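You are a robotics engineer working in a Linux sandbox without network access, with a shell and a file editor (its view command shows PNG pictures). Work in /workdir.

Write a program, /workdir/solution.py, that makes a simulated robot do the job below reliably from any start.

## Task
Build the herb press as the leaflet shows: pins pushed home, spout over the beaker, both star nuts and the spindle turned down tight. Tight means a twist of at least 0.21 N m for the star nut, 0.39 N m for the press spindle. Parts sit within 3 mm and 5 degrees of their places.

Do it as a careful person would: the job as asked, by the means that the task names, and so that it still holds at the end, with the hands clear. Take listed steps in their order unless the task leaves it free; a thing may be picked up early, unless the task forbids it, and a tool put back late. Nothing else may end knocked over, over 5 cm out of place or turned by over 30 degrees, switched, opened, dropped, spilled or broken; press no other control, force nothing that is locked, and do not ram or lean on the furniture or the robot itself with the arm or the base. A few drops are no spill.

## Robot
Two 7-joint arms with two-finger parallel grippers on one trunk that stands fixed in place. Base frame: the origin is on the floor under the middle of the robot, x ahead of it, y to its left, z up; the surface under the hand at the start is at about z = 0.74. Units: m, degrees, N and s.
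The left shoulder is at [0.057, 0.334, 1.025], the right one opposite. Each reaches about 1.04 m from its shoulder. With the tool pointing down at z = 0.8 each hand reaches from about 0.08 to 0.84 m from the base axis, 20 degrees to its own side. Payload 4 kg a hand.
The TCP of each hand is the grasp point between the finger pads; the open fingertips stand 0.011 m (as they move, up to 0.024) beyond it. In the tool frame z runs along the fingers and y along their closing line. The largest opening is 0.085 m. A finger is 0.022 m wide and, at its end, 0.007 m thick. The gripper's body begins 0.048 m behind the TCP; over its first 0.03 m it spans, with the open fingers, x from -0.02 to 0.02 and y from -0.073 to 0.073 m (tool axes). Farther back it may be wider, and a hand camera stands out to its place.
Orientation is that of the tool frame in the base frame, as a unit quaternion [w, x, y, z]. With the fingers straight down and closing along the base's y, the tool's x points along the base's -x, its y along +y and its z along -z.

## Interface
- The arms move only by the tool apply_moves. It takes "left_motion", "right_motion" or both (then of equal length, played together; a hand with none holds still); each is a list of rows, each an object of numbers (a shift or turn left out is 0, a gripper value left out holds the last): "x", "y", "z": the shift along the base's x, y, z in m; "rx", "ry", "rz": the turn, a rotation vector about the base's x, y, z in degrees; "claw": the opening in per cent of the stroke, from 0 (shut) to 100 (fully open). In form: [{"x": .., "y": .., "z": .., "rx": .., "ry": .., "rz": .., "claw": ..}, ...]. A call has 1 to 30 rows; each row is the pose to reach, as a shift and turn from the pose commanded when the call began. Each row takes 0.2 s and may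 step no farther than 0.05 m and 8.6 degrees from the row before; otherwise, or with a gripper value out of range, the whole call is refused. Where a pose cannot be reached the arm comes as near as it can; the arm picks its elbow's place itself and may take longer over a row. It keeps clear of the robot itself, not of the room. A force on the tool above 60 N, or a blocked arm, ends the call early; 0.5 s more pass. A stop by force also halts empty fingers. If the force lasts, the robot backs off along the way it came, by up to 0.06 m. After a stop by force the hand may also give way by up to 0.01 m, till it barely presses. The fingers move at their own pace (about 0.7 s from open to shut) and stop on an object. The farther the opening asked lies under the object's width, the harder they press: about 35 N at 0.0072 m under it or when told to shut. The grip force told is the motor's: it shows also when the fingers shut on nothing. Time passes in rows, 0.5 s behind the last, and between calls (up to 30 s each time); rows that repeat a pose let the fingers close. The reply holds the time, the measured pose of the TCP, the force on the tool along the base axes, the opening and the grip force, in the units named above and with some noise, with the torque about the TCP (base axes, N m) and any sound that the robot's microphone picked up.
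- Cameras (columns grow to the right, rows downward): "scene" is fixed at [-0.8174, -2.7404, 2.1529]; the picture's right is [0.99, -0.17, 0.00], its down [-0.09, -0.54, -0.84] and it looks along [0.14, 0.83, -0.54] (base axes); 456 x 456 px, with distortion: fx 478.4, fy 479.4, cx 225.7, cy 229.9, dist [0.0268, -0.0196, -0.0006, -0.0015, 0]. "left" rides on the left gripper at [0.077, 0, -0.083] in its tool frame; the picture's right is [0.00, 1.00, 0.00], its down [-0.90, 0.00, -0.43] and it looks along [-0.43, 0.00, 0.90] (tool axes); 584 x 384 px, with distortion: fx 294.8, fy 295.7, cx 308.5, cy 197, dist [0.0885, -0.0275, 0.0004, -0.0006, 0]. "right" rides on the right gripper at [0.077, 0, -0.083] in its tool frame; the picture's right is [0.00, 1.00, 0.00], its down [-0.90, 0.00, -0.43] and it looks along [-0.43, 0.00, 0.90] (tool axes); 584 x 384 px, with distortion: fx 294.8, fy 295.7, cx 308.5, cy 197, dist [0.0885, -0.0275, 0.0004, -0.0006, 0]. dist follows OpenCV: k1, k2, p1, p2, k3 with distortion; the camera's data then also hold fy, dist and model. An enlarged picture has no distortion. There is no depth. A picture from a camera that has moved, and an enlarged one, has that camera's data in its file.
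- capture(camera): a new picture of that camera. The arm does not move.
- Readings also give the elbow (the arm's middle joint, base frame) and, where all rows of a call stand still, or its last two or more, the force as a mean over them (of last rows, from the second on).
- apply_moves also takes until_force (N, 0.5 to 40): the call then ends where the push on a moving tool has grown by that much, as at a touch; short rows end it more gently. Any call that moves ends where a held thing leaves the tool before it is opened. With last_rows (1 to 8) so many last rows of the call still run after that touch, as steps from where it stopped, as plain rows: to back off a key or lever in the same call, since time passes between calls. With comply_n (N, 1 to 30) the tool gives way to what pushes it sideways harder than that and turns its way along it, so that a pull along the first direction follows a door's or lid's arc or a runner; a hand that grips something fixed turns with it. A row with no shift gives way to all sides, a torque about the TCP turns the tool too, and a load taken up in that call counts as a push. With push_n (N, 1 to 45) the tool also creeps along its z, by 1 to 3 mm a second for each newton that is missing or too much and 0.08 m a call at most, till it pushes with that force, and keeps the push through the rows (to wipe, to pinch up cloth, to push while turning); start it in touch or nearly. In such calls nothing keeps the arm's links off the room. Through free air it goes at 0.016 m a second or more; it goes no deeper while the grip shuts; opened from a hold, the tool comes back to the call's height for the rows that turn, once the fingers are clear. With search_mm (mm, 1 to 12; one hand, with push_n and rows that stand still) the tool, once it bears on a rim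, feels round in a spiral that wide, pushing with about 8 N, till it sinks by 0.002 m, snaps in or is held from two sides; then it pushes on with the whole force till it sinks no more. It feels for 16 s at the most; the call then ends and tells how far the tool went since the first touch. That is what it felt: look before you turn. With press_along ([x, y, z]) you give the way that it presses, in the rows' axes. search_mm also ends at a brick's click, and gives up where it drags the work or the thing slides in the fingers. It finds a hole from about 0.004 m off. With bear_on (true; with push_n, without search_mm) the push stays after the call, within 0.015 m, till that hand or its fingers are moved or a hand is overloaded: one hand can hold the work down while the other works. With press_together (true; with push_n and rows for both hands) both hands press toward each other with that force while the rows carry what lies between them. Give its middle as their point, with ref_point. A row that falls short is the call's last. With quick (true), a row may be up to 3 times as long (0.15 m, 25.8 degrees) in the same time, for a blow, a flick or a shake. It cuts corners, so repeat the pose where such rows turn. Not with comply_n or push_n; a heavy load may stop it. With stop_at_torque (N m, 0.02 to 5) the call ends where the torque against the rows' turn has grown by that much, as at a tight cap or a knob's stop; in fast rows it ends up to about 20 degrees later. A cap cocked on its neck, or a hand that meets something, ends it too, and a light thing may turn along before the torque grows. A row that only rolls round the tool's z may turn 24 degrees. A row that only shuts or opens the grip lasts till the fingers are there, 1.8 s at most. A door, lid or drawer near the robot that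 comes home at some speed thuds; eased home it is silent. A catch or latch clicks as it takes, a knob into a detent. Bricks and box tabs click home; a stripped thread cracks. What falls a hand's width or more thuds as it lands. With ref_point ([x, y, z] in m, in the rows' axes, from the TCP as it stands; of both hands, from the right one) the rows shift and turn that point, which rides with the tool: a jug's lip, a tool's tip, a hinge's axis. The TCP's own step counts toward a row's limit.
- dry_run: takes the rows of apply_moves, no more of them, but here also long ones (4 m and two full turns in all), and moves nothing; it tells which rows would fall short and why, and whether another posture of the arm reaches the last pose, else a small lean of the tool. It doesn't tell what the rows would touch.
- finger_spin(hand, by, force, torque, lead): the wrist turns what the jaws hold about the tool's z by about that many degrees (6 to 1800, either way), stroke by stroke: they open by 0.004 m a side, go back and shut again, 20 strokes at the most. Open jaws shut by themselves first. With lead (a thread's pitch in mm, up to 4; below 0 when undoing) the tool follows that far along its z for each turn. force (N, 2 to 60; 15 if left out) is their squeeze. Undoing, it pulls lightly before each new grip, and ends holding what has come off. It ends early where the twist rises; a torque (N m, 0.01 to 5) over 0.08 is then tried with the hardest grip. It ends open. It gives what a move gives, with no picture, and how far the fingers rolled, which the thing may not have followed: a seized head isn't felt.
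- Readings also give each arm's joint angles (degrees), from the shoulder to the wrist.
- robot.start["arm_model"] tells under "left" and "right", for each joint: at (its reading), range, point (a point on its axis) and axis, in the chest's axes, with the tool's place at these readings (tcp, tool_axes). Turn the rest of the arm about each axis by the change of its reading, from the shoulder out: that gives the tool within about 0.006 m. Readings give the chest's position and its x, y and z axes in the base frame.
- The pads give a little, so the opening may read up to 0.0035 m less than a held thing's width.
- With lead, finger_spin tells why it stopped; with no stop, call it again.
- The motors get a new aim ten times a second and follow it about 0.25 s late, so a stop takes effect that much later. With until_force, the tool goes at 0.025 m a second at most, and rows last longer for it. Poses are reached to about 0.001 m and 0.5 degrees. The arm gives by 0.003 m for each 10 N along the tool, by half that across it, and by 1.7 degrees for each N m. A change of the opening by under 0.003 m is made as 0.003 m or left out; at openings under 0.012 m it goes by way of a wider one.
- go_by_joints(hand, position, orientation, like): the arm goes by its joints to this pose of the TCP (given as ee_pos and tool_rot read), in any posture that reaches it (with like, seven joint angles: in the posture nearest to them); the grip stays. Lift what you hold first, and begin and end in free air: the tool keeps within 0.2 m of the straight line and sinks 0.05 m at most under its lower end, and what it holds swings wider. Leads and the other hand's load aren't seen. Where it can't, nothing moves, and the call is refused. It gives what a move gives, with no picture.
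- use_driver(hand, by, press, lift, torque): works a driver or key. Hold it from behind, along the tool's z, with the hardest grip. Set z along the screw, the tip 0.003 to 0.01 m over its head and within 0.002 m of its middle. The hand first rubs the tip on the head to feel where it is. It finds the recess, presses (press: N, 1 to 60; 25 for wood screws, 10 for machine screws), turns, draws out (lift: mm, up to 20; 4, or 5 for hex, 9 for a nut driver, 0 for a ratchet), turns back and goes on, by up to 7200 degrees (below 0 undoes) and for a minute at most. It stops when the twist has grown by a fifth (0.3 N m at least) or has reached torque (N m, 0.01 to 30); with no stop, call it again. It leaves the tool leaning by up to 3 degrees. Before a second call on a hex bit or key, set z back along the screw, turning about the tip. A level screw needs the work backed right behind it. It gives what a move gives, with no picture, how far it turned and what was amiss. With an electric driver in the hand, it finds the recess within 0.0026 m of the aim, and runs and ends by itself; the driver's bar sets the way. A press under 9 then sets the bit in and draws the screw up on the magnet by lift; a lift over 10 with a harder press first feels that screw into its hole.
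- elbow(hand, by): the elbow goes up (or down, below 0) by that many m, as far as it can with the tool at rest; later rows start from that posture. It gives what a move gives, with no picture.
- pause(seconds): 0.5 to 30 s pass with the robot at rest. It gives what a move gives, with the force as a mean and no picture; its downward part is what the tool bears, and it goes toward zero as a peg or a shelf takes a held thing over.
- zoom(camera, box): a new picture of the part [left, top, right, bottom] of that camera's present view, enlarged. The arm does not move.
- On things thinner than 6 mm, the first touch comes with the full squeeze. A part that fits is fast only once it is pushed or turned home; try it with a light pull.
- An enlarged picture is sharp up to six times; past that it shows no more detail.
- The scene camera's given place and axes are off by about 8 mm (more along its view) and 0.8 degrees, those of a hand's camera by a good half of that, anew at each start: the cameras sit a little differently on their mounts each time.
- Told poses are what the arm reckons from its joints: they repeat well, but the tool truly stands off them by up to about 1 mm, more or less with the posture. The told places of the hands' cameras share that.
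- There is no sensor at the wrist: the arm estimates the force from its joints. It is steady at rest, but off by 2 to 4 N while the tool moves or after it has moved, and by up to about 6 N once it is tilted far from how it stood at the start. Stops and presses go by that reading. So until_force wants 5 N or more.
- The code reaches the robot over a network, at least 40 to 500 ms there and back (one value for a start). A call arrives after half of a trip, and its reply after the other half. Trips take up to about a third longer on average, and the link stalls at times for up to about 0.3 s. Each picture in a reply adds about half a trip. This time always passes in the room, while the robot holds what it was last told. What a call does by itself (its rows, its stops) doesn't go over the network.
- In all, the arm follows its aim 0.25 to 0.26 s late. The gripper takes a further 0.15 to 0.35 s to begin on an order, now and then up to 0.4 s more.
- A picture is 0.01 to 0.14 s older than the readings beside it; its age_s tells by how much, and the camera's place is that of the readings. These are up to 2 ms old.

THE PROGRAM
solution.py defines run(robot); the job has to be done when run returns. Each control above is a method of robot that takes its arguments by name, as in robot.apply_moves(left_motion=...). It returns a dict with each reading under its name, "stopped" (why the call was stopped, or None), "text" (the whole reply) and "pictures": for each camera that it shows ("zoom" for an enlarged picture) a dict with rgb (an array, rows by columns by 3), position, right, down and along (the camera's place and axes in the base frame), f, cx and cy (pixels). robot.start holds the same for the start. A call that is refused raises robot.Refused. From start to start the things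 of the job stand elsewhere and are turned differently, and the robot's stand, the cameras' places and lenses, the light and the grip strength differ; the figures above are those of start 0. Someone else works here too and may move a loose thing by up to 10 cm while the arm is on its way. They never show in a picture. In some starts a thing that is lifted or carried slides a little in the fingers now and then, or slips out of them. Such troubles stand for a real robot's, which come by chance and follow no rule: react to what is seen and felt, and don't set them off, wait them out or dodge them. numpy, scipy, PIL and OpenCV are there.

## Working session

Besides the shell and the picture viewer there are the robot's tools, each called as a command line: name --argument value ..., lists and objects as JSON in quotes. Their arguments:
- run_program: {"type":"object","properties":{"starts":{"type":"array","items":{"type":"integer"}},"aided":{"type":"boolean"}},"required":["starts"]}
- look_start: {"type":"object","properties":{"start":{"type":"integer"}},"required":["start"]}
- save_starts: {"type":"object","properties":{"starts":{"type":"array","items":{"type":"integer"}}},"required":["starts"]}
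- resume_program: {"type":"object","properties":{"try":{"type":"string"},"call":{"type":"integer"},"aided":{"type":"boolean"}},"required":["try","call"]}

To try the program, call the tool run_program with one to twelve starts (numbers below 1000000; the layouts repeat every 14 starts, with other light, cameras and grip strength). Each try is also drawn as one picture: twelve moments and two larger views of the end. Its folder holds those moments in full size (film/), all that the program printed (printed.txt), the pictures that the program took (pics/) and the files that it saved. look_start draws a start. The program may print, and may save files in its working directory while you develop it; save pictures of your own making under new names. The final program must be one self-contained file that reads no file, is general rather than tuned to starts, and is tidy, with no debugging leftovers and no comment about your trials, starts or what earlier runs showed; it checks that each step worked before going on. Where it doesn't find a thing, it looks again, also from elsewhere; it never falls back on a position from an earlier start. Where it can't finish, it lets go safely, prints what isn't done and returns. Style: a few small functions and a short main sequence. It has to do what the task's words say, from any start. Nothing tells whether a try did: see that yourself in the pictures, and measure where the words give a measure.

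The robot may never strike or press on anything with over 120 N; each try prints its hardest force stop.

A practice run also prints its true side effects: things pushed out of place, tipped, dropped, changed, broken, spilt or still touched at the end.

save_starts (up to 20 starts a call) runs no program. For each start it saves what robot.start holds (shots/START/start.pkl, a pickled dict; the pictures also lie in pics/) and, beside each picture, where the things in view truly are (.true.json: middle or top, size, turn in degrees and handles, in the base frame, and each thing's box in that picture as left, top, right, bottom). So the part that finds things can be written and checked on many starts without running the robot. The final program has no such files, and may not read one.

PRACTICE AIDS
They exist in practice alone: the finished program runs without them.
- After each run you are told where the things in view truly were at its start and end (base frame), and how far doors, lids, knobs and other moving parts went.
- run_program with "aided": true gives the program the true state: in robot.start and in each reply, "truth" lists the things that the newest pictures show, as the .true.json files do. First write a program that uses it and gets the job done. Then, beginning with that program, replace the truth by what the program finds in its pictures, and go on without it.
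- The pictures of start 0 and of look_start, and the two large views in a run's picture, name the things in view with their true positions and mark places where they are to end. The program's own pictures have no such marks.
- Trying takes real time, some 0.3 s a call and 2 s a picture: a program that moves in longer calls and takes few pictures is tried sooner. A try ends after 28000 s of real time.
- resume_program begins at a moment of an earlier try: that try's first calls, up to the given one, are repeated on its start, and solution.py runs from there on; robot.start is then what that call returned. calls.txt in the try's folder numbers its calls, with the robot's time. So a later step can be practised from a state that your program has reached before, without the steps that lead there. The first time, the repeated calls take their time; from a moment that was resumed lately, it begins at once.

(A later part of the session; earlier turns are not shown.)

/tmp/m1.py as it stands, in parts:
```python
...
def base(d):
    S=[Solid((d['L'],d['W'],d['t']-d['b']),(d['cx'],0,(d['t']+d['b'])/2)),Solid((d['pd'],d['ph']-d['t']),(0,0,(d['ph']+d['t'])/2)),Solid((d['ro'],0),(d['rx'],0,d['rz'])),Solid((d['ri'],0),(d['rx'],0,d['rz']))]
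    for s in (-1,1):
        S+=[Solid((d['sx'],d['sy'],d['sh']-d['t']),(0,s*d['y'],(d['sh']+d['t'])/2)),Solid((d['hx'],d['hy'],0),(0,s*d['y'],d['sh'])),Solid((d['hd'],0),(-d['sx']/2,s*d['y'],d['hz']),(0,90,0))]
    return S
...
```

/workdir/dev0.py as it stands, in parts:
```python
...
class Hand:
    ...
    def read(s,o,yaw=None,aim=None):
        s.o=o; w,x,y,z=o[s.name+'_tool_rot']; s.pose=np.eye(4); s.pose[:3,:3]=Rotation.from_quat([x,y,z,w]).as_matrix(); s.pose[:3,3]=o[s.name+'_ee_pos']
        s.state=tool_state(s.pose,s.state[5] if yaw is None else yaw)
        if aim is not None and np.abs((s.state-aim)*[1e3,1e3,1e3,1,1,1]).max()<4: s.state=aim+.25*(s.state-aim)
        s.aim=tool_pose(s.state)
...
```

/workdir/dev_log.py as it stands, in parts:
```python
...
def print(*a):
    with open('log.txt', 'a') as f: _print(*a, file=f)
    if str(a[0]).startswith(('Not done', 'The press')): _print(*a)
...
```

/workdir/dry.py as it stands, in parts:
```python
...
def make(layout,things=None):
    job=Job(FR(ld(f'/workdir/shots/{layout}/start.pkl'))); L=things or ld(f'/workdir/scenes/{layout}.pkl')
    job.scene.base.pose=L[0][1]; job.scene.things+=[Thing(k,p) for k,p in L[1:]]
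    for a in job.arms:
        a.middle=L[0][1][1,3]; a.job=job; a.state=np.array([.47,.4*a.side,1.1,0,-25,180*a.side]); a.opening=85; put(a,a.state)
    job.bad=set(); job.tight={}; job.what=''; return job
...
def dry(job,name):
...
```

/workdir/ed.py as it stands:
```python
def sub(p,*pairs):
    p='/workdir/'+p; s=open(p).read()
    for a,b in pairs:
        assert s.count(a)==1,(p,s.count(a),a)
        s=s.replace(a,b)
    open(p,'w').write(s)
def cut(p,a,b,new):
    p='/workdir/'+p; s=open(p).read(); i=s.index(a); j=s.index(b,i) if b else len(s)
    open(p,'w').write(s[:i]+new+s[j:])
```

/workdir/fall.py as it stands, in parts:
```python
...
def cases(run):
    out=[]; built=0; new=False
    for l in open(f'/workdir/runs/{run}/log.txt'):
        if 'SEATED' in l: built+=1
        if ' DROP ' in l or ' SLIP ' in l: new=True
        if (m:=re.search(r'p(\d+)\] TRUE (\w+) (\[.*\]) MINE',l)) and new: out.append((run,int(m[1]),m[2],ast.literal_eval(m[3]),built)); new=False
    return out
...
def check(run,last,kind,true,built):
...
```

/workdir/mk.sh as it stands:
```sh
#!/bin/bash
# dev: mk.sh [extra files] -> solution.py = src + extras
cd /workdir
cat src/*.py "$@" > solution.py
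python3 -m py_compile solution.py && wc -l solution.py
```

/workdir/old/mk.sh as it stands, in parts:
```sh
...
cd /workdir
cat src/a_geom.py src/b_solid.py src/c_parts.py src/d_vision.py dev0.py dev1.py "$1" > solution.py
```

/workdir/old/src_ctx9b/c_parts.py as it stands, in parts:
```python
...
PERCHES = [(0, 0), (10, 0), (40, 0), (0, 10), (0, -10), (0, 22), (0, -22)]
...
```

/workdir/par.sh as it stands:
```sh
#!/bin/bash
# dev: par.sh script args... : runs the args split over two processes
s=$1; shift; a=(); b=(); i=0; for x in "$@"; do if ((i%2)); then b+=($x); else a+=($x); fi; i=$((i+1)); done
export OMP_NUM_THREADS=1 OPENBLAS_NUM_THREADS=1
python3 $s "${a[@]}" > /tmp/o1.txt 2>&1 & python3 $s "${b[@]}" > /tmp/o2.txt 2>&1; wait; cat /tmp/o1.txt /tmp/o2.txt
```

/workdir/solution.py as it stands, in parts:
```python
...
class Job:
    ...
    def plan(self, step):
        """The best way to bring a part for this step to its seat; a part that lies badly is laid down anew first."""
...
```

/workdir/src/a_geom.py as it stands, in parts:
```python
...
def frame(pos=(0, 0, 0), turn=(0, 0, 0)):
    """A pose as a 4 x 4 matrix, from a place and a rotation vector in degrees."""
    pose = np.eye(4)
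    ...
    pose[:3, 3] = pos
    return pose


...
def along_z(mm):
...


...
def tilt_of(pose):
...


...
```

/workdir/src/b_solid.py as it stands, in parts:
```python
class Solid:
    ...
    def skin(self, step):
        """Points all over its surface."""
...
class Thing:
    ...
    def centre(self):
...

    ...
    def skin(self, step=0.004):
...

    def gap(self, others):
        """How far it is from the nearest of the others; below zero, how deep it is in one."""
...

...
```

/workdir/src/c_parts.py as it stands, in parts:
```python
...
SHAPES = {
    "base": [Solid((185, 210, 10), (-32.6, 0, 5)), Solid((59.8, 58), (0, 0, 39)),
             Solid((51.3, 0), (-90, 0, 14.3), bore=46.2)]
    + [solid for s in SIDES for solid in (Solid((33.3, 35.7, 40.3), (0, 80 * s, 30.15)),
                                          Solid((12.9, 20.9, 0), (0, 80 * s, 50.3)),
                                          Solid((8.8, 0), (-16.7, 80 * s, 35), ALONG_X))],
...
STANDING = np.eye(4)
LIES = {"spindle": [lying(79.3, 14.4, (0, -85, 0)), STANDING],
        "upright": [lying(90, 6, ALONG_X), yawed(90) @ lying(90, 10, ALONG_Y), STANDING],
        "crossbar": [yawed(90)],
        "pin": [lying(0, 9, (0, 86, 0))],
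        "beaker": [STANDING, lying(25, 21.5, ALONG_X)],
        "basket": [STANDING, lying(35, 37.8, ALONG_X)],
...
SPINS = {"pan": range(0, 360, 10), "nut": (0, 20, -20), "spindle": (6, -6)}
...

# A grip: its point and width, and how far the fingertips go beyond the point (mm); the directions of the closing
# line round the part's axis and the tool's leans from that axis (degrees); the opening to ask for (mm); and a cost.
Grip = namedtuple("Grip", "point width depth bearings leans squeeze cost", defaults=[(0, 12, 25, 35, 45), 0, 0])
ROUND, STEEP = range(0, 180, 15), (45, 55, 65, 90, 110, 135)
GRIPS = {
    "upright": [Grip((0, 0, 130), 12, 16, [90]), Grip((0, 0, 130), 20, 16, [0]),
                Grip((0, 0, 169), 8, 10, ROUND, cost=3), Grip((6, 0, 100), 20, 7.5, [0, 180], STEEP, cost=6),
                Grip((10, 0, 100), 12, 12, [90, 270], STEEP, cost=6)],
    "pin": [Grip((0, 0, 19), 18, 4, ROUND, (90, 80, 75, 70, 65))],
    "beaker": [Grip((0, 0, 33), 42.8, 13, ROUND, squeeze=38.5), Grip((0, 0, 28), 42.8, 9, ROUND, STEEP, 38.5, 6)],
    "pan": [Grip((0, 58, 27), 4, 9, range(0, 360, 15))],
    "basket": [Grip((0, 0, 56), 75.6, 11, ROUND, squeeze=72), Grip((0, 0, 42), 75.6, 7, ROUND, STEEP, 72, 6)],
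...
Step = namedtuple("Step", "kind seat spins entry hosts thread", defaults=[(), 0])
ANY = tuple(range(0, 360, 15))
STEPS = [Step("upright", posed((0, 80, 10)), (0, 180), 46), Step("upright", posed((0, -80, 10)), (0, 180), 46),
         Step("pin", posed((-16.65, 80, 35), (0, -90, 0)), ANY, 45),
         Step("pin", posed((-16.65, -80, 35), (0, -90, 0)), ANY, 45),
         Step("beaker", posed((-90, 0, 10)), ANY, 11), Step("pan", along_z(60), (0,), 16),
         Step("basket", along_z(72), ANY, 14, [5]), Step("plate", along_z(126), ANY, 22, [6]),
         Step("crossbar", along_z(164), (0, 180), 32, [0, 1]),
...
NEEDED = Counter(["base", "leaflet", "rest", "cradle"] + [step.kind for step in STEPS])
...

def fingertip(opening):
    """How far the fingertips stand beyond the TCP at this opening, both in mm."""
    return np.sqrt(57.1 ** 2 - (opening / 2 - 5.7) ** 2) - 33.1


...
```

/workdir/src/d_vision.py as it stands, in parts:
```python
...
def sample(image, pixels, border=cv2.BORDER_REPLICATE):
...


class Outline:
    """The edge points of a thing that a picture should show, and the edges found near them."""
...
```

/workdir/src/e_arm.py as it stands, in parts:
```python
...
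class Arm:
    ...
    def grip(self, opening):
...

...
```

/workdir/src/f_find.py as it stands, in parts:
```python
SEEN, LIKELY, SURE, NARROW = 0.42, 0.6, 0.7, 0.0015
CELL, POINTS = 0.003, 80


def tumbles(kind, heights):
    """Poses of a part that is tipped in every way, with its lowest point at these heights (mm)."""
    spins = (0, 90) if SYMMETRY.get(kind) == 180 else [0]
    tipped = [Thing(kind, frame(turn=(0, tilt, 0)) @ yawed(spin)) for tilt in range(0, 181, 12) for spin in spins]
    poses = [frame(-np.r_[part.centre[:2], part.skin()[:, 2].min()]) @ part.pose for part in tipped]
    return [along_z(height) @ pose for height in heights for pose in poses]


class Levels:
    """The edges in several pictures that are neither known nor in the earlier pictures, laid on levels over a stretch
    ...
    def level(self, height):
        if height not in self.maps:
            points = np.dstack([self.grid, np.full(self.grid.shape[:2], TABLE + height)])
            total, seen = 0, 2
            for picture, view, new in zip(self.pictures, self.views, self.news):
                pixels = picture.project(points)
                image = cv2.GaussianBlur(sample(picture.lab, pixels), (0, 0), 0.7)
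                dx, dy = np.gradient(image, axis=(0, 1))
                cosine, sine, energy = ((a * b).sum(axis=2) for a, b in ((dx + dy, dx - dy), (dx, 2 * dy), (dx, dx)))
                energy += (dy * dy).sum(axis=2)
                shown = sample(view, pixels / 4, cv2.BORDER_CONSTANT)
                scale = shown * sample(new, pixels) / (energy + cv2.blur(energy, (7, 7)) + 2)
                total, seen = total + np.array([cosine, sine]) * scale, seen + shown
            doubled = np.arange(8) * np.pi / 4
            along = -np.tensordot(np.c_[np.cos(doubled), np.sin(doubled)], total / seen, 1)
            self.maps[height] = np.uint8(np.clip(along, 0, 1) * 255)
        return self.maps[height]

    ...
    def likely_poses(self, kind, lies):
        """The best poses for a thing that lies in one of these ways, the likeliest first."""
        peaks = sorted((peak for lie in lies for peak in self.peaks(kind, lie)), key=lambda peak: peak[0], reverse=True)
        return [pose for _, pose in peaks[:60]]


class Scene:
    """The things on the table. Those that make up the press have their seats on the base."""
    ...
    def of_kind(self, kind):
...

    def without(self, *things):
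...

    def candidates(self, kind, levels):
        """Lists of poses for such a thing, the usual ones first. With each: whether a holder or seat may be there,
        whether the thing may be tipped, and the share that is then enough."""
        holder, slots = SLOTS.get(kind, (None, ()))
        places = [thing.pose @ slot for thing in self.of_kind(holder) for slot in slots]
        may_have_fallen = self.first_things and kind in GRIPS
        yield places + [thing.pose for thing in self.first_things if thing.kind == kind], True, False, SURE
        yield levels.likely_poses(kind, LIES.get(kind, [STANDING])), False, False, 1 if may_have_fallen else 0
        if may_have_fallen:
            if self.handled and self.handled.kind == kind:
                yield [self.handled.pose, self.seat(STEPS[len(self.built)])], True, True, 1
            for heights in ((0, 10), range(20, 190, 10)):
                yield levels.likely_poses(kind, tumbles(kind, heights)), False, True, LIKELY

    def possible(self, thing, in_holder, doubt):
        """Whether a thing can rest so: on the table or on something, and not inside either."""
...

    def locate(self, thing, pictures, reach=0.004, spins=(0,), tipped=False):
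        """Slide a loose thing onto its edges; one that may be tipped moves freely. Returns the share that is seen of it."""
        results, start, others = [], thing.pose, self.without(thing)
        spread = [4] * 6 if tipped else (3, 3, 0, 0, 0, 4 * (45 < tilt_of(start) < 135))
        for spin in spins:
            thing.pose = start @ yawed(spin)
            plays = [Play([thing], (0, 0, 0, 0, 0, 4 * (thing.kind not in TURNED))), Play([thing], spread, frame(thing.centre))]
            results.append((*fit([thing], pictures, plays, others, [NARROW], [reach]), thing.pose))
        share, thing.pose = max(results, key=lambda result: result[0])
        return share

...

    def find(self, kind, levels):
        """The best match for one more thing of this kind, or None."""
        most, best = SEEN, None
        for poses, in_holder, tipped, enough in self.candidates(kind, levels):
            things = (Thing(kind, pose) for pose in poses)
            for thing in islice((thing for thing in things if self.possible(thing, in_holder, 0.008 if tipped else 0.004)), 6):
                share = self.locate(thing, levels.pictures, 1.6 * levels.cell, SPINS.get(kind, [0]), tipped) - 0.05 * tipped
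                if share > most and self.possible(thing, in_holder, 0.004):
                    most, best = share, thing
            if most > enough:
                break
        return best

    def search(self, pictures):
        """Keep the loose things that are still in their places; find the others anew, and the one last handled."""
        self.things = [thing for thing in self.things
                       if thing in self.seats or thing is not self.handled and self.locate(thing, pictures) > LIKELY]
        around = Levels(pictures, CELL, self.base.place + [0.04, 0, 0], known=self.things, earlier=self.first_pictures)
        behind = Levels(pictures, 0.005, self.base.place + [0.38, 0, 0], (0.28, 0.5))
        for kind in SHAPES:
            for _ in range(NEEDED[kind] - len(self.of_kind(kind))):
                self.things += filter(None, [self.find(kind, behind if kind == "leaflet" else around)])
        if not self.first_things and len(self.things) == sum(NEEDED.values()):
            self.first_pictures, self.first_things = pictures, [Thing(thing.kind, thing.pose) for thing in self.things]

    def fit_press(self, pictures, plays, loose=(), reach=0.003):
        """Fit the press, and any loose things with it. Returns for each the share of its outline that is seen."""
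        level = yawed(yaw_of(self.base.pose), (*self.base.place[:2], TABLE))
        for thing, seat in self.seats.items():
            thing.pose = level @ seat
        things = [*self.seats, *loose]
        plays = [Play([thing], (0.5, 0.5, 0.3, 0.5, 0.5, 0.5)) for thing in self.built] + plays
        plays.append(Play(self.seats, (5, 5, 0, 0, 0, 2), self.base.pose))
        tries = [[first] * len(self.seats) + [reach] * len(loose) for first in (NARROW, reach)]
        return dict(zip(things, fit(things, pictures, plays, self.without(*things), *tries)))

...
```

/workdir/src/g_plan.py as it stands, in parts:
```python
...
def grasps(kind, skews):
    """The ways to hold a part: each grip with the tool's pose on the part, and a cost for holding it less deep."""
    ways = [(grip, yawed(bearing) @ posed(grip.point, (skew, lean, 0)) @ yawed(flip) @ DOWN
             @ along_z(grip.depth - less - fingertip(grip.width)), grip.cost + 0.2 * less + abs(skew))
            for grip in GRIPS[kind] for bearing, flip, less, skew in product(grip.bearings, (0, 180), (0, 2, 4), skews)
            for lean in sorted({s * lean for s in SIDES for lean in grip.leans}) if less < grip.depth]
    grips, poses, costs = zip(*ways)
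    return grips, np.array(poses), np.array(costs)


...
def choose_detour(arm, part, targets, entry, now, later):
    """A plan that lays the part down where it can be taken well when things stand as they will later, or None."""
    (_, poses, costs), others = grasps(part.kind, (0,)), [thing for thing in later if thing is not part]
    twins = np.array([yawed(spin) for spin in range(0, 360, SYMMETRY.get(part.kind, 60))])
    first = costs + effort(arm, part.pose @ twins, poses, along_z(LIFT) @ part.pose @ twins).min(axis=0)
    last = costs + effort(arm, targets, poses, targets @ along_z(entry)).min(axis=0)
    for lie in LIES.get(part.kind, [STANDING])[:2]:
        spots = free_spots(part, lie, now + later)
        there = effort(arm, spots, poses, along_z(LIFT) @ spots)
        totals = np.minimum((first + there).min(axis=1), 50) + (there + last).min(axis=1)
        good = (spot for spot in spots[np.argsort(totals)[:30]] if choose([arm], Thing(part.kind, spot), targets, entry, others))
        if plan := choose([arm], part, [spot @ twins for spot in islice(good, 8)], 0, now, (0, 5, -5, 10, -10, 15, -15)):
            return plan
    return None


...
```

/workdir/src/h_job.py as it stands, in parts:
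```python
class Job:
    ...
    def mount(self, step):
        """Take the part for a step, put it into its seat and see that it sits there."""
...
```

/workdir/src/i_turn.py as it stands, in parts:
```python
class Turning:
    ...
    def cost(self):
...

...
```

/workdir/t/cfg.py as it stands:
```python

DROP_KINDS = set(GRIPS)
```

View /workdir/v/a.png

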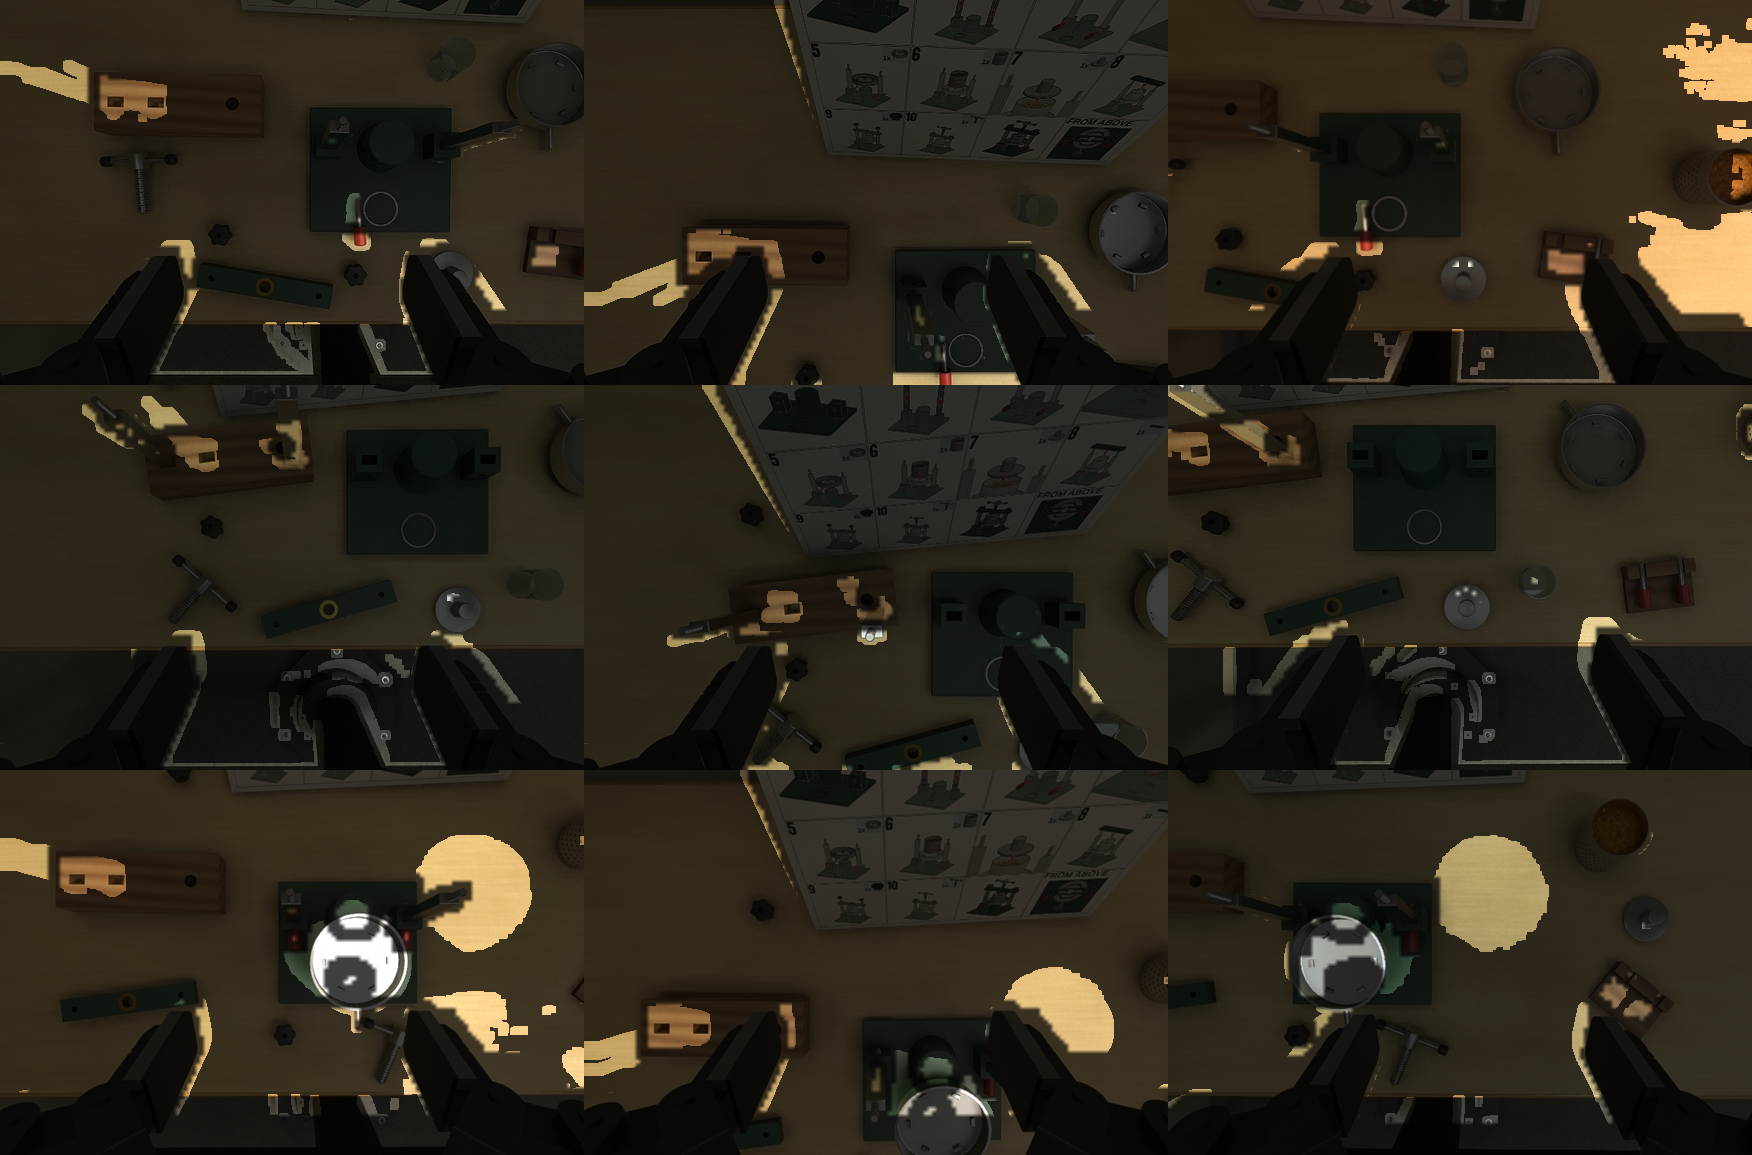

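```bash
cd /workdir && cat > /tmp/e3.py <<'E'
from ed import *
cut('src/f_find.py','    def find(self','    def fit_press(','''    def find(self, kind, levels):
        """The best match for one more thing of this kind, or None; from each list, a few poses at a few places are tried."""
        most, best, spins, reach = SEEN, None, SPINS.get(kind, [0]), 1.6 * levels.cell
        for poses, in_holder, tipped, enough in self.candidates(kind, levels):
            tries = Counter()
            for thing in (Thing(kind, pose) for pose in poses):
                if most < max(enough, SURE) and len(tries) < 6 and self.possible(thing, in_holder, 0.012 if tipped else 0.004):
                    place = tuple(np.rint(thing.centre[:2] / 0.04))
                    tries[place] += 1
                    share = self.locate(thing, levels.pictures, reach, spins[:3], tipped) if tries[place] < 5 else 0
                    if share - 0.05 * tipped > most and self.possible(thing, in_holder, 0.004):
                        most, best = share - 0.05 * tipped, (thing, tipped)
            if most > enough:
                break
        if best:
            self.locate(best[0], levels.pictures, reach, spins, best[1])
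        return best and best[0]

    def search(self, pictures):
        """Keep the loose things that are still in their places; find the others anew, and the one last handled."""
        self.things = [thing for thing in self.things
                       if thing in self.seats or thing is not self.handled and self.locate(thing, pictures) > LIKELY]
        known = [thing for thing in self.things if thing.kind == "leaflet"
                 or all(np.abs(thing.pose - old.pose)[:3, 3].max() > 0.003 for old in self.first_things)]
        around = Levels(pictures, CELL, self.base.place + [0.04, 0, 0], known=known, earlier=self.first_pictures)
        behind = Levels(pictures, 0.005, self.base.place + [0.38, 0, 0], (0.28, 0.5))
        for kind in SHAPES:
            for _ in range(NEEDED[kind] - len(self.of_kind(kind))):
                self.things += filter(None, [self.find(kind, behind if kind == "leaflet" else around)])
        if not self.first_things and len(self.things) == sum(NEEDED.values()):
            self.first_pictures, self.first_things = pictures, [Thing(thing.kind, thing.pose) for thing in self.things]

''')
sub('src/f_find.py',('peaks[:60]','peaks[:300]'),
('''        results, start, others = [], thing.pose, self.without(thing)
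        spread =''','''        results, start, others = [], thing.pose, self.without(thing)
        least = max(20, *(min(1.5, len(pictures)) * len(Outline(thing, picture, others).points) for picture in pictures))
        spread ='''),
('[NARROW], [reach]), thing.pose))','[NARROW], [reach], least=least), thing.pose))'))
E
python3 /tmp/e3.py && ./mk.sh dev_log.py && time ./par.sh fall.py 039_start1 039_start4 039_start6 039_start9
```

```text
1454 solution.py
039_start1:26 5s  upright [693 442 838] t0 s0.86 err 1/0 
039_start1:50 32s  upright [539 250 746] t90 s0.88 err 1/0 nut [632 243 750] t0 s0.88 
039_start1:74 10s  pin [473   0 754] t99 s0.82 err 1/2 
039_start1:98 11s  pin [ 492 -207  749] t86 s0.85 err 1/4 
039_start1:122 11s  beaker [ 428 -104  767] t0 s0.79 err 2/0 
039_start1:144 37s  pan [ 632 -106  757] t0 s0.78 err 1/0 
039_start1:170 13s  basket [ 677 -180  775] t0 s0.82 err 1/0 
039_start1:194 4s  plate [ 630 -338  756] t0 s0.89 err 1/0 
039_start1:218 21s  crossbar [463 240 754] t23 s0.94 err 0/1 
039_start1:242 12s  nut [416 166 750] t179 s0.88 err 1/0 
039_start1:268 12s  nut [377 270 754] t65 s0.88 err 0/0 
039_start6:28 92s  upright [666 306 991] t11 s0.58 err 154/12 BAD [(649, 308, 838, 0), (651, 135, 870, 0)] 
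039_start4:28 5s  upright [601 382 838] t0 s0.85 err 2/0 
039_start4:43 21s  upright [547 213 830] t0 s0.86 err 1/0 
039_start4:79 21s  upright [455 188 753] t84 s0.89 err 2/0 
039_start4:125 10s  pin [ 433 -122  749] t86 s0.84 err 2/4 
039_start4:147 5s  pin [ 418 -380  757] t90 s0.92 err 1/0 
039_start4:171 39s  beaker [ 317 -334  767] t0 s0.82 err 2/0 
039_start4:199 95s  pan [468  50 832] t174 s0.82 err 13/169 BAD [(469, 49, 819, 6)] 
039_start9:26 5s  upright [605 318 838] t0 s0.83 err 1/0 
039_start9:48 5s  upright [607 373 838] t0 s0.85 err 0/0 
039_start9:74 10s  pin [439  33 761] t88 s0.86 err 1/2 
039_start9:100 10s  pin [ 439 -207  749] t86 s0.84 err 1/4 
039_start9:124 37s  beaker [459   1 779] t4 s0.53 err 283/86 BAD [(718, -111, 762, 90)] 
real	4m40.198s
user	9m6.916s
sys	0m2.760s
```

```bash
cd /workdir && cat > /tmp/d2.py <<'E'
exec(open('/workdir/fall.py').read().split("if __name__")[0])
_l=Scene.locate
def loc(S,t,P,reach=.004,spins=(0,),tipped=False):
    c=(t.centre*1000).round().astype(int); a=tilt_of(t.pose); s=_l(S,t,P,reach,spins,tipped)
    if t not in S.things: print('  ',c,'t%d ->'%a,(t.centre*1000).round().astype(int),'t%d %.2f'%(tilt_of(t.pose),s),'T'*tipped,'gap %.0f'%(t.gap(S.things)*1000))
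    return s
Scene.locate=loc
_lp=Levels.likely_poses
def lp(L,kind,lies): t0=time.time(); o=_lp(L,kind,lies); print(' list',len(lies),len(o),'%.0fs'%(time.time()-t0)); return o
Levels.likely_poses=lp
for a in sys.argv[1:]:
    run,n=a.split(':'); check(*[c for c in cases(run) if c[1]==int(n)][0])
E
./par.sh /tmp/d2.py 039_start6:28 039_start4:199 039_start9:124 | awk '!/^   / || NR%1==0' | cut -c1-110 | head -230
```

```text
   [656 253 838] t0 -> [658 254 838] t0 0.30  gap -20
   [664 193 838] t0 -> [664 193 838] t0 0.34  gap -20
   [671 139 838] t0 -> [669 137 838] t0 0.48  gap -20
   [655 253 838] t0 -> [655 255 838] t0 0.32  gap -20
 list 3 300 1s
   [347  -1 750] t90 -> [347   1 750] t90 0.25  gap 20
   [341 -43 830] t0 -> [340 -44 830] t0 0.30  gap 20
   [416  92 830] t0 -> [417  92 830] t0 0.52  gap -2
   [344 -67 830] t0 -> [344 -65 830] t0 0.17  gap 20
   [341 137 830] t0 -> [339 138 830] t0 0.26  gap 20
   [350  68 830] t0 -> [351  65 830] t0 0.22  gap 20
   [655 254 883] t0 -> [655 255 877] t2 0.38 T gap 7
   [649  29 840] t0 -> [649  33 841] t0 0.35 T gap -11
 list 64 300 11s
   [650 320 839] t167 -> [649 319 835] t168 0.51 T gap -10
   [650 119 829] t168 -> [649 123 826] t172 0.48 T gap -18
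   [644 326 834] t156 -> [645 326 834] t158 0.41 T gap -5
   [641 341 824] t156 -> [641 343 821] t155 0.35 T gap -5
   [641 335 826] t24 -> [641 336 826] t24 0.32 T gap -6
   [644 329 836] t24 -> [643 328 834] t23 0.31 T gap -6
   [374  50 829] t11 -> [373  51 829] t12 0.40 T gap 20
   [632 134 839] t168 -> [636 136 844] t170 0.48 T gap -0
   [638 359 825] t143 -> [639 357 822] t146 0.29 T gap -5
   [632 134 829] t168 -> [635 136 829] t170 0.43 T gap -4
   [638 353 829] t36 -> [636 354 829] t36 0.19 T gap -6
   [ 803 -685  829] t168 -> [ 799 -685  829] t168 0.18 T gap 20
   [638 296 798] t119 -> [638 295 796] t121 0.33 T gap -13
 list 544 300 62s
   [650 293 959] t168 -> [649 293 964] t166 0.36 T gap -5
   [650 320 959] t168 -> [648 323 963] t164 0.42 T gap -6
   [ 656  299 1000] t12 -> [ 656  300 1000] t10 0.34 T gap 7
   [656 296 999] t168 -> [656 299 988] t174 0.37 T gap 1
   [647 317 969] t168 -> [646 316 967] t167 0.35 T gap -6
   [656 272 999] t168 -> [657 275 992] t163 0.31 T gap 2
   [662 248 996] t24 -> [662 249 995] t25 0.36 T gap 8
   [ 665  248 1006] t24 -> [ 667  248 1003] t22 0.33 T gap 14
   [659 251 870] t0 -> [659 253 869] t0 0.49 T gap -1
   [662 239 989] t36 -> [661 241 989] t36 0.49 T gap 1
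   [659 251 969] t36 -> [658 250 968] t35 0.50 T gap -5
   [650 320 960] t12 -> [649 321 962] t9 0.35 T gap -4
   [659 251 870] t0 -> [659 253 869] t0 0.49 T gap -1
   [650 251 940] t11 -> [650 249 944] t13 0.30 T gap 18
   [650 305 960] t180 -> [647 307 965] t178 0.38 T gap -5
   [ 725 -508  909] t11 -> [ 724 -508  908] t11 0.27 T gap 10
   [668 239 999] t36 -> [668 244 993] t37 0.46 T gap -0
   [665 305 989] t11 -> [666 306 991] t11 0.57 T gap -1
   [666 306 991] t11 -> [666 306 991] t11 0.59 T gap -1
039_start6:28 89s  upright [666 306 991] t11 s0.58 err 154/12 BAD [(649, 308, 838, 0), (651, 135, 870, 0)] 
   [669 -93 767] t0 -> [674 -92 767] t0 0.12  gap 20
 list 2 76 1s
   [ 674 -112  762] t90 -> [ 672 -115  762] t90 0.31  gap 20
   [ 249 -128  762] t90 -> [ 248 -129  762] t90 0.36  gap 20
   [246 126 762] t90 -> [240 125 762] t90 0.47  gap 20
   [249 -78 762] t90 -> [250 -78 761] t90 0.39  gap 20
   [ 359 -253  762] t90 -> [ 362 -247  762] t90 0.30  gap -4
   [267 126 762] t90 -> [266 127 761] t90 0.43  gap 20
   [669 -93 812] t0 -> [669 -92 813] t5 0.12 T gap 20
   [458   1 777] t0 -> [458   0 779] t3 0.53 T gap 2
 list 32 300 3s
   [ 723 -112  766] t96 -> [ 723 -114  771] t90 0.46 T gap -4
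   [ 672 -109  764] t84 -> [ 671 -110  771] t88 0.35 T gap 20
   [ 723 -112  776] t96 -> [ 722 -113  777] t89 0.51 T gap 1
   [ 723 -115  774] t84 -> [ 723 -113  777] t88 0.51 T gap 1
   [ 672 -112  776] t96 -> [ 672 -113  777] t91 0.37 T gap 20
   [ 723 -106  764] t84 -> [ 722 -105  768] t89 0.48 T gap -7
   [ 672 -109  774] t84 -> [ 672 -109  777] t90 0.36 T gap 20
   [ 408 -265  764] t84 -> [ 409 -267  761] t81 0.62 T gap -5
   [ 675 -109  766] t96 -> [ 672 -110  775] t90 0.36 T gap 20
   [ 411 -259  774] t84 -> [ 411 -263  774] t82 0.61 T gap -5
   [ 360 -247  766] t96 -> [ 361 -242  761] t97 0.44 T gap -4
   [ 363 -244  776] t96 -> [ 363 -239  775] t98 0.47 T gap 0
   [ 363 -241  776] t96 -> [ 363 -239  775] t98 0.48 T gap 1
   [669 368 764] t84 -> [670 366 760] t86 0.22 T gap -3
 list 272 300 20s
   [606 368 796] t96 -> [605 365 797] t98 0.48 T gap -9
   [ 723 -115  784] t84 -> [ 722 -111  781] t88 0.51 T gap 4
   [606 365 806] t96 -> [605 365 800] t98 0.50 T gap -7
   [ 723 -115  786] t96 -> [ 722 -112  780] t89 0.51 T gap 3
   [657 359 794] t84 -> [655 361 792] t81 0.33 T gap -7
   [603 371 794] t84 -> [600 371 789] t80 0.41 T gap -16
   [ 723 -109  794] t84 -> [ 722 -106  791] t89 0.43 T gap 8
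   [603 368 804] t84 -> [603 370 799] t91 0.38 T gap -5
   [ 414 -247  784] t84 -> [ 414 -246  776] t83 0.58 T gap -5
   [ 363 -241  786] t96 -> [ 365 -238  782] t99 0.47 T gap 7
   [ 723 -109  796] t96 -> [ 722 -107  789] t90 0.45 T gap 7
   [603 383 803] t156 -> [601 384 800] t159 0.39 T gap -12
   [458   0 779] t3 -> [459   1 779] t4 0.53 T gap 2
039_start9:124 35s  beaker [459   1 779] t4 s0.53 err 283/86 BAD [(718, -111, 762, 90)] 
   [ 582 -145  757] t0 -> [ 579 -147  757] t0 0.02  gap 20
 list 1 29 0s
   [ 383 -324  757] t0 -> [ 384 -326  757] t0 0.21  gap -4
   [436 145 757] t0 -> [437 144 757] t0 0.20  gap -4
   [ 412 -303  757] t0 -> [ 411 -304  757] t0 0.17  gap -4
   [ 605 -127  757] t0 -> [ 605 -124  757] t0 0.06  gap 2
   [ 222 -329  757] t0 -> [ 225 -335  757] t0 0.29  gap 20
   [ 232 -319  757] t0 -> [ 236 -315  757] t0 0.29  gap 20
   [412  50 920] t1 -> [412  45 925] t2 0.17 T gap 20
   [531  51 817] t0 -> [533  45 818] t5 0.24 T gap -7
 list 32 300 8s
   [511  32 817] t132 -> [509  32 816] t135 0.37 T gap -6
   [496  41 817] t132 -> [495  40 824] t137 0.47 T gap -2
   [466  50 807] t131 -> [469  54 808] t137 0.36 T gap -14
   [463  44 813] t119 -> [465  47 810] t119 0.40 T gap -5
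   [466  47 823] t119 -> [469  51 821] t125 0.41 T gap -7
   [502  71 816] t108 -> [501  69 814] t111 0.35 T gap -11
   [520  47 823] t119 -> [519  47 824] t123 0.35 T gap -6
   [517  44 816] t96 -> [515  39 812] t96 0.33 T gap -12
   [514  29 816] t96 -> [512  22 813] t99 0.40 T gap -7
   [502  68 814] t48 -> [499  70 815] t46 0.33 T gap -11
   [457  47 804] t48 -> [458  48 805] t48 0.30 T gap -5
   [457  71 816] t96 -> [459  73 816] t94 0.41 T gap -5
   [460  83 815] t84 -> [463  86 815] t83 0.33 T gap -5
 list 272 300 40s
   [499  53 832] t168 -> [498  47 834] t174 0.75 T gap 9
   [493  41 842] t168 -> [493  39 838] t171 0.75 T gap 2
   [493  39 838] t171 -> [468  50 832] t174 0.82 T gap 10
039_start4:199 92s  pan [468  50 832] t174 s0.82 err 13/169 BAD [(469, 49, 819, 6)] 
```

```bash
cd /workdir && cat > /tmp/e3.py <<'E'
from ed import *
cut('src/f_find.py','    def find(self','    def search(','''    def prospects(self, kind, poses, in_holder):
        """Things at those of the poses that are nearly possible, no more than two at a place and tilt."""
        tries = Counter()
        for thing in (Thing(kind, pose) for pose in poses):
            key = (*np.rint(thing.centre[:2] / 0.04), tilt_of(thing.pose) // 61)
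            if len(tries) < 14 and tries.get(key) != 2 and self.possible(thing, in_holder, 0.01):
                tries[key] += 1
                yield thing

    def find(self, kind, levels):
        """The best match for one more thing of this kind, or None; the more unusual its tilt, the better it must be."""
        most, best, spins, reach = SEEN, None, SPINS.get(kind, [0]), 1.6 * levels.cell
        for poses, in_holder, tipped, enough in self.candidates(kind, levels):
            for thing in self.prospects(kind, poses, in_holder):
                share = self.locate(thing, levels.pictures, reach, spins[:3], tipped)
                share -= tipped * (0.05 + np.abs(tilt_of(thing.pose) - tilt_of(np.array(lies_of(kind)))).min() / 1800)
                if share > most and self.possible(thing, in_holder, 0.005):
                    most, best = share, (thing, tipped)
                if most > max(enough, SURE) and not tipped:
                    break
            if most > enough:
                break
        if best:
            self.locate(best[0], levels.pictures, reach, spins, best[1])
        return best and best[0]

''')
sub('src/f_find.py',('total, seen = 0, 2','total, seen, changed = 0, 0.01, 0'),
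('''                scale = shown * sample(new, pixels) / (energy + cv2.blur(energy, (7, 7)) + 2)
                total, seen = total + np.array([cosine, sine]) * scale, seen + shown
''','''                fresh = shown * sample(new, pixels)
                total += np.array([cosine, sine]) * fresh / (energy + cv2.blur(energy, (7, 7)) + 2)
                seen, changed = seen + shown, changed + fresh
'''),
('total / seen, 1)','total / (seen + 1.5) * changed / seen, 1)'),
('LIES.get(kind, [STANDING])), False','lies_of(kind)), False'),
('[NARROW], [reach], least=least)','[NARROW], *[[reach], [2 * reach]][:1 + tipped], least=least)'))
sub('src/g_plan.py',('LIES.get(part.kind, [STANDING])[:2]','lies_of(part.kind)[:2]'))
sub('src/c_parts.py',('''def fingertip(''','''def lies_of(kind):
    return LIES.get(kind, [STANDING])


def fingertip('''))
E
python3 /tmp/e3.py && ./mk.sh dev_log.py && time ./par.sh fall.py 039_start1 039_start4 039_start6 039_start9
```

```text
1467 solution.py
039_start1:26 5s  upright [693 442 838] t0 s0.86 err 1/0 
039_start1:50 59s  upright [539 250 746] t90 s0.88 err 1/0 nut [632 243 750] t0 s0.88 
039_start1:74 18s  pin [472   2 749] t86 s0.82 err 7/16 BAD [(420, -259, 757, 90), (473, 0, 755, 102)] 
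039_start1:98 18s  pin [ 492 -207  749] t86 s0.85 err 1/4 
039_start1:122 17s  beaker [ 428 -104  767] t0 s0.79 err 2/0 
039_start1:144 77s  pan [ 632 -106  757] t0 s0.78 err 1/0 
039_start1:170 22s  basket [ 677 -180  775] t0 s0.82 err 1/0 
039_start1:194 3s  plate [ 630 -338  756] t0 s0.89 err 1/0 
039_start1:218 30s  crossbar [463 240 754] t23 s0.94 err 0/1 
039_start1:242 35s  nut [416 166 750] t179 s0.88 err 1/0 
039_start1:268 33s  nut [377 270 754] t65 s0.88 err 0/0 
039_start6:28 101s  upright [651 134 872] t179 s0.63 err 2/180 BAD [(649, 308, 838, 0), (651, 135, 870, 0)] 
039_start4:28 5s  upright [601 382 838] t0 s0.85 err 2/0 
039_start4:43 28s  upright [547 213 830] t0 s0.86 err 1/0 
039_start4:79 33s  upright [455 188 753] t84 s0.89 err 2/0 
039_start4:125 16s  pin [ 433 -122  749] t86 s0.84 err 2/4 
039_start4:147 4s  pin [ 418 -380  757] t90 s0.92 err 1/0 
039_start4:171 43s  beaker [ 317 -334  767] t0 s0.80 err 2/0 
039_start4:199 172s  pan [469  50 820] t5 s0.82 err 1/0 
039_start9:26 5s  upright [605 318 838] t0 s0.83 err 1/0 
039_start9:48 5s  upright [607 373 838] t0 s0.85 err 0/0 
039_start9:74 19s  pin [439  33 761] t88 s0.86 err 1/2 
039_start9:100 16s  pin [ 439 -207  749] t86 s0.84 err 1/4 
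039_start9:124 19s  beaker [ 718 -110  761] t90 s0.76 err 1/0 
real	7m16.250s
user	13m26.395s
sys	0m2.311s
```

```bash
cd /workdir && cat > /tmp/e4.py <<'E'
from ed import *
sub('src/f_find.py',
('''def tumbles(kind, heights):
    """Poses of a part that is tipped in every way, with its lowest point at these heights (mm)."""''','''def tumbles(kind):
    """Poses of a part that is tipped in every way, with its lowest point at height 0."""'''),
('''    poses = [frame(-np.r_[part.centre[:2], part.skin()[:, 2].min()]) @ part.pose for part in tipped]
    return [along_z(height) @ pose for height in heights for pose in poses]
''','''    return [frame(-np.r_[part.centre[:2], part.skin()[:, 2].min()]) @ part.pose for part in tipped]
'''),
('''            for heights in ((0, 10), range(20, 190, 10)):
                yield levels.likely_poses(kind, tumbles(kind, heights)), False, True, LIKELY
''','''            for lies, heights in ((tumbles(kind), (0, 10)), (lies_of(kind), PERCHES), (tumbles(kind), PERCHES)):
                yield levels.likely_poses(kind, [along_z(h) @ lie for h in heights for lie in lies]), False, True, LIKELY
'''),
('CELL, POINTS = 0.003, 80\n','CELL, POINTS, PERCHES = 0.003, 80, range(20, 190, 10)\n'))
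sub('src/c_parts.py',
('''# A grip: its point and width, and how far the fingertips go beyond the point (mm); the directions of the closing
# line round the part's axis and the tool's leans from that axis (degrees); the opening to ask for (mm); and a cost.
Grip = namedtuple("Grip", "point width depth bearings leans squeeze cost", defaults=[(0, 12, 25, 35, 45), 0, 0])
ROUND, STEEP = range(0, 180, 15), (45, 55, 65, 90, 110, 135)
''','''# A grip: its point and width, and how far the fingertips go beyond the point (mm); the directions of the closing
# line round the part's axis and the tool's leans from that axis (degrees); the opening to ask for (mm); a cost; and
# the turn of the closing line toward the axis, for a part that has to be taken by its ends.
Grip = namedtuple("Grip", "point width depth bearings leans squeeze cost skew", defaults=[(0, 12, 25, 35, 45), 0, 0, 0])
ANY, ROUND, STEEP = range(0, 360, 15), range(0, 180, 15), (45, 55, 65, 90, 110, 135)
'''),
('''(90, 80, 75, 70, 65))],''','''(90, 80, 75, 70, 65)), Grip((0, 0, -6), 66, 3, ANY, [0], 0, 8, 90)],'''),
('''ROUND, STEEP, 38.5, 6)],''','''ROUND, STEEP, 38.5, 6),
               Grip((0, 0, 26), 52, 9, ANY, [0], 48, 8, 90)],'''),
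('4, 9, range(0, 360, 15))','4, 9, ANY)'),('ANY = tuple(range(0, 360, 15))\n',''))
sub('src/g_plan.py',('(skew, lean, 0)','(grip.skew + skew, lean, 0)'))
E
python3 /tmp/e4.py && ./mk.sh dev_log.py t/cfg.py t/drop2.py && time ./par.sh fall.py 039_start6 039_start4:199 && cat > /tmp/p.py <<'E'
exec(open('/workdir/dry.py').read().split("if __name__")[0])
exec('def cases'+open('/workdir/fall.py').read().split("def cases")[1].split("if __name__")[0]); import ast
for a in sys.argv[1:]:
    run,n=a.split(':'); c=[c for c in cases(run) if c[1]==int(n)][0]; S,P=check(*c); job=make(int(run.split('start')[1])%14); job.scene=S; job.what='fall'; t0=time.time()
    try: job.mount(STEPS[c[4]]); print('   ok %.0fs'%(time.time()-t0),job.bad,job.tight)
    except Failed as e: print('   FAILED',e,'%.0fs'%(time.time()-t0))
E
cp /tmp/p.py fallplan.py; V=1 ./par.sh fallplan.py 039_start9:124 039_start1:268 039_start1:242 039_start4:199 039_start6:28 | cut -c1-200
```

```text
1508 solution.py
039_start6:28 43s  upright [651 134 869] t0 s0.81 err 1/0 
039_start4:199 152s  pan [469  50 820] t5 s0.82 err 1/0 
039_start9:124 19s  beaker [ 718 -110  761] t90 s0.76 err 1/0 
   fall           beaker   right w52 cost 13.6 [717. -83.] [  1. -15.   2.] [ 67.  41.  48. 137.] -> [ 408. -447.] [   0.   15. -180.] [107.  38.  57. -24.]
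   fall           beaker   right w42 cost 23.1 [ 408. -447.] [ -35.   13. -265.] [ 111.   62.   76. -152.] -> [458.   1.] [-14. -53. -15.] [110.  97.  85.  18.]
   ok 64s set() {}
039_start1:242 33s  nut [416 166 750] t179 s0.88 err 1/0 
   fall           nut      left  w28 cost 6.0 [632. 243.] [ -0.   0. 198.] [ 77.  31.  55. -48.] -> [598. 179.] [  0.   0. 135.] [69. 24. 76. 13.]
   ok 2s set() {}
039_start6:28 41s  upright [651 134 869] t0 s0.81 err 1/0 
   fall           upright  left  w20 cost 6.4 [651. 135.] [  1. -12. 183.] [ 72.  34.  62. -45.] -> [649.  29.] [ -0. -12. 180.] [ 64.  35.  64. -49.]
   ok 2s set() {}
039_start1:268 32s  nut [377 270 754] t65 s0.88 err 0/0 
   fall           nut      left  w31 cost 16.2 [372. 262.] [-17.  10. 239.] [120.  32.  39. -89.] -> [598.  20.] [-45.  -0.  90.] [ 81. -26.  50.  92.]
   ok 1s set() {}
039_start4:199 148s  pan [469  50 820] t5 s0.82 err 1/0 
   fall           pan      left  w4 cost 3.7 [486.  50.] [-0. -6. 92.] [85. 34. 56. 31.] -> [546.  51.] [ 0.  0. 90.] [64. 27. 68. 47.]
   ok 3s set() {}
real	2m34.261s
user	3m16.166s
sys	0m0.685s
```

```bash
cd /workdir
tail -3 solution.py
```

```text
             'MINE', [(*(int(c * 1000) for c in t.centre), round(tilt_of(t.pose))) for t in scene.of_kind(kind)])
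Scene.search = _search2
def tighten(job, step): pass
```

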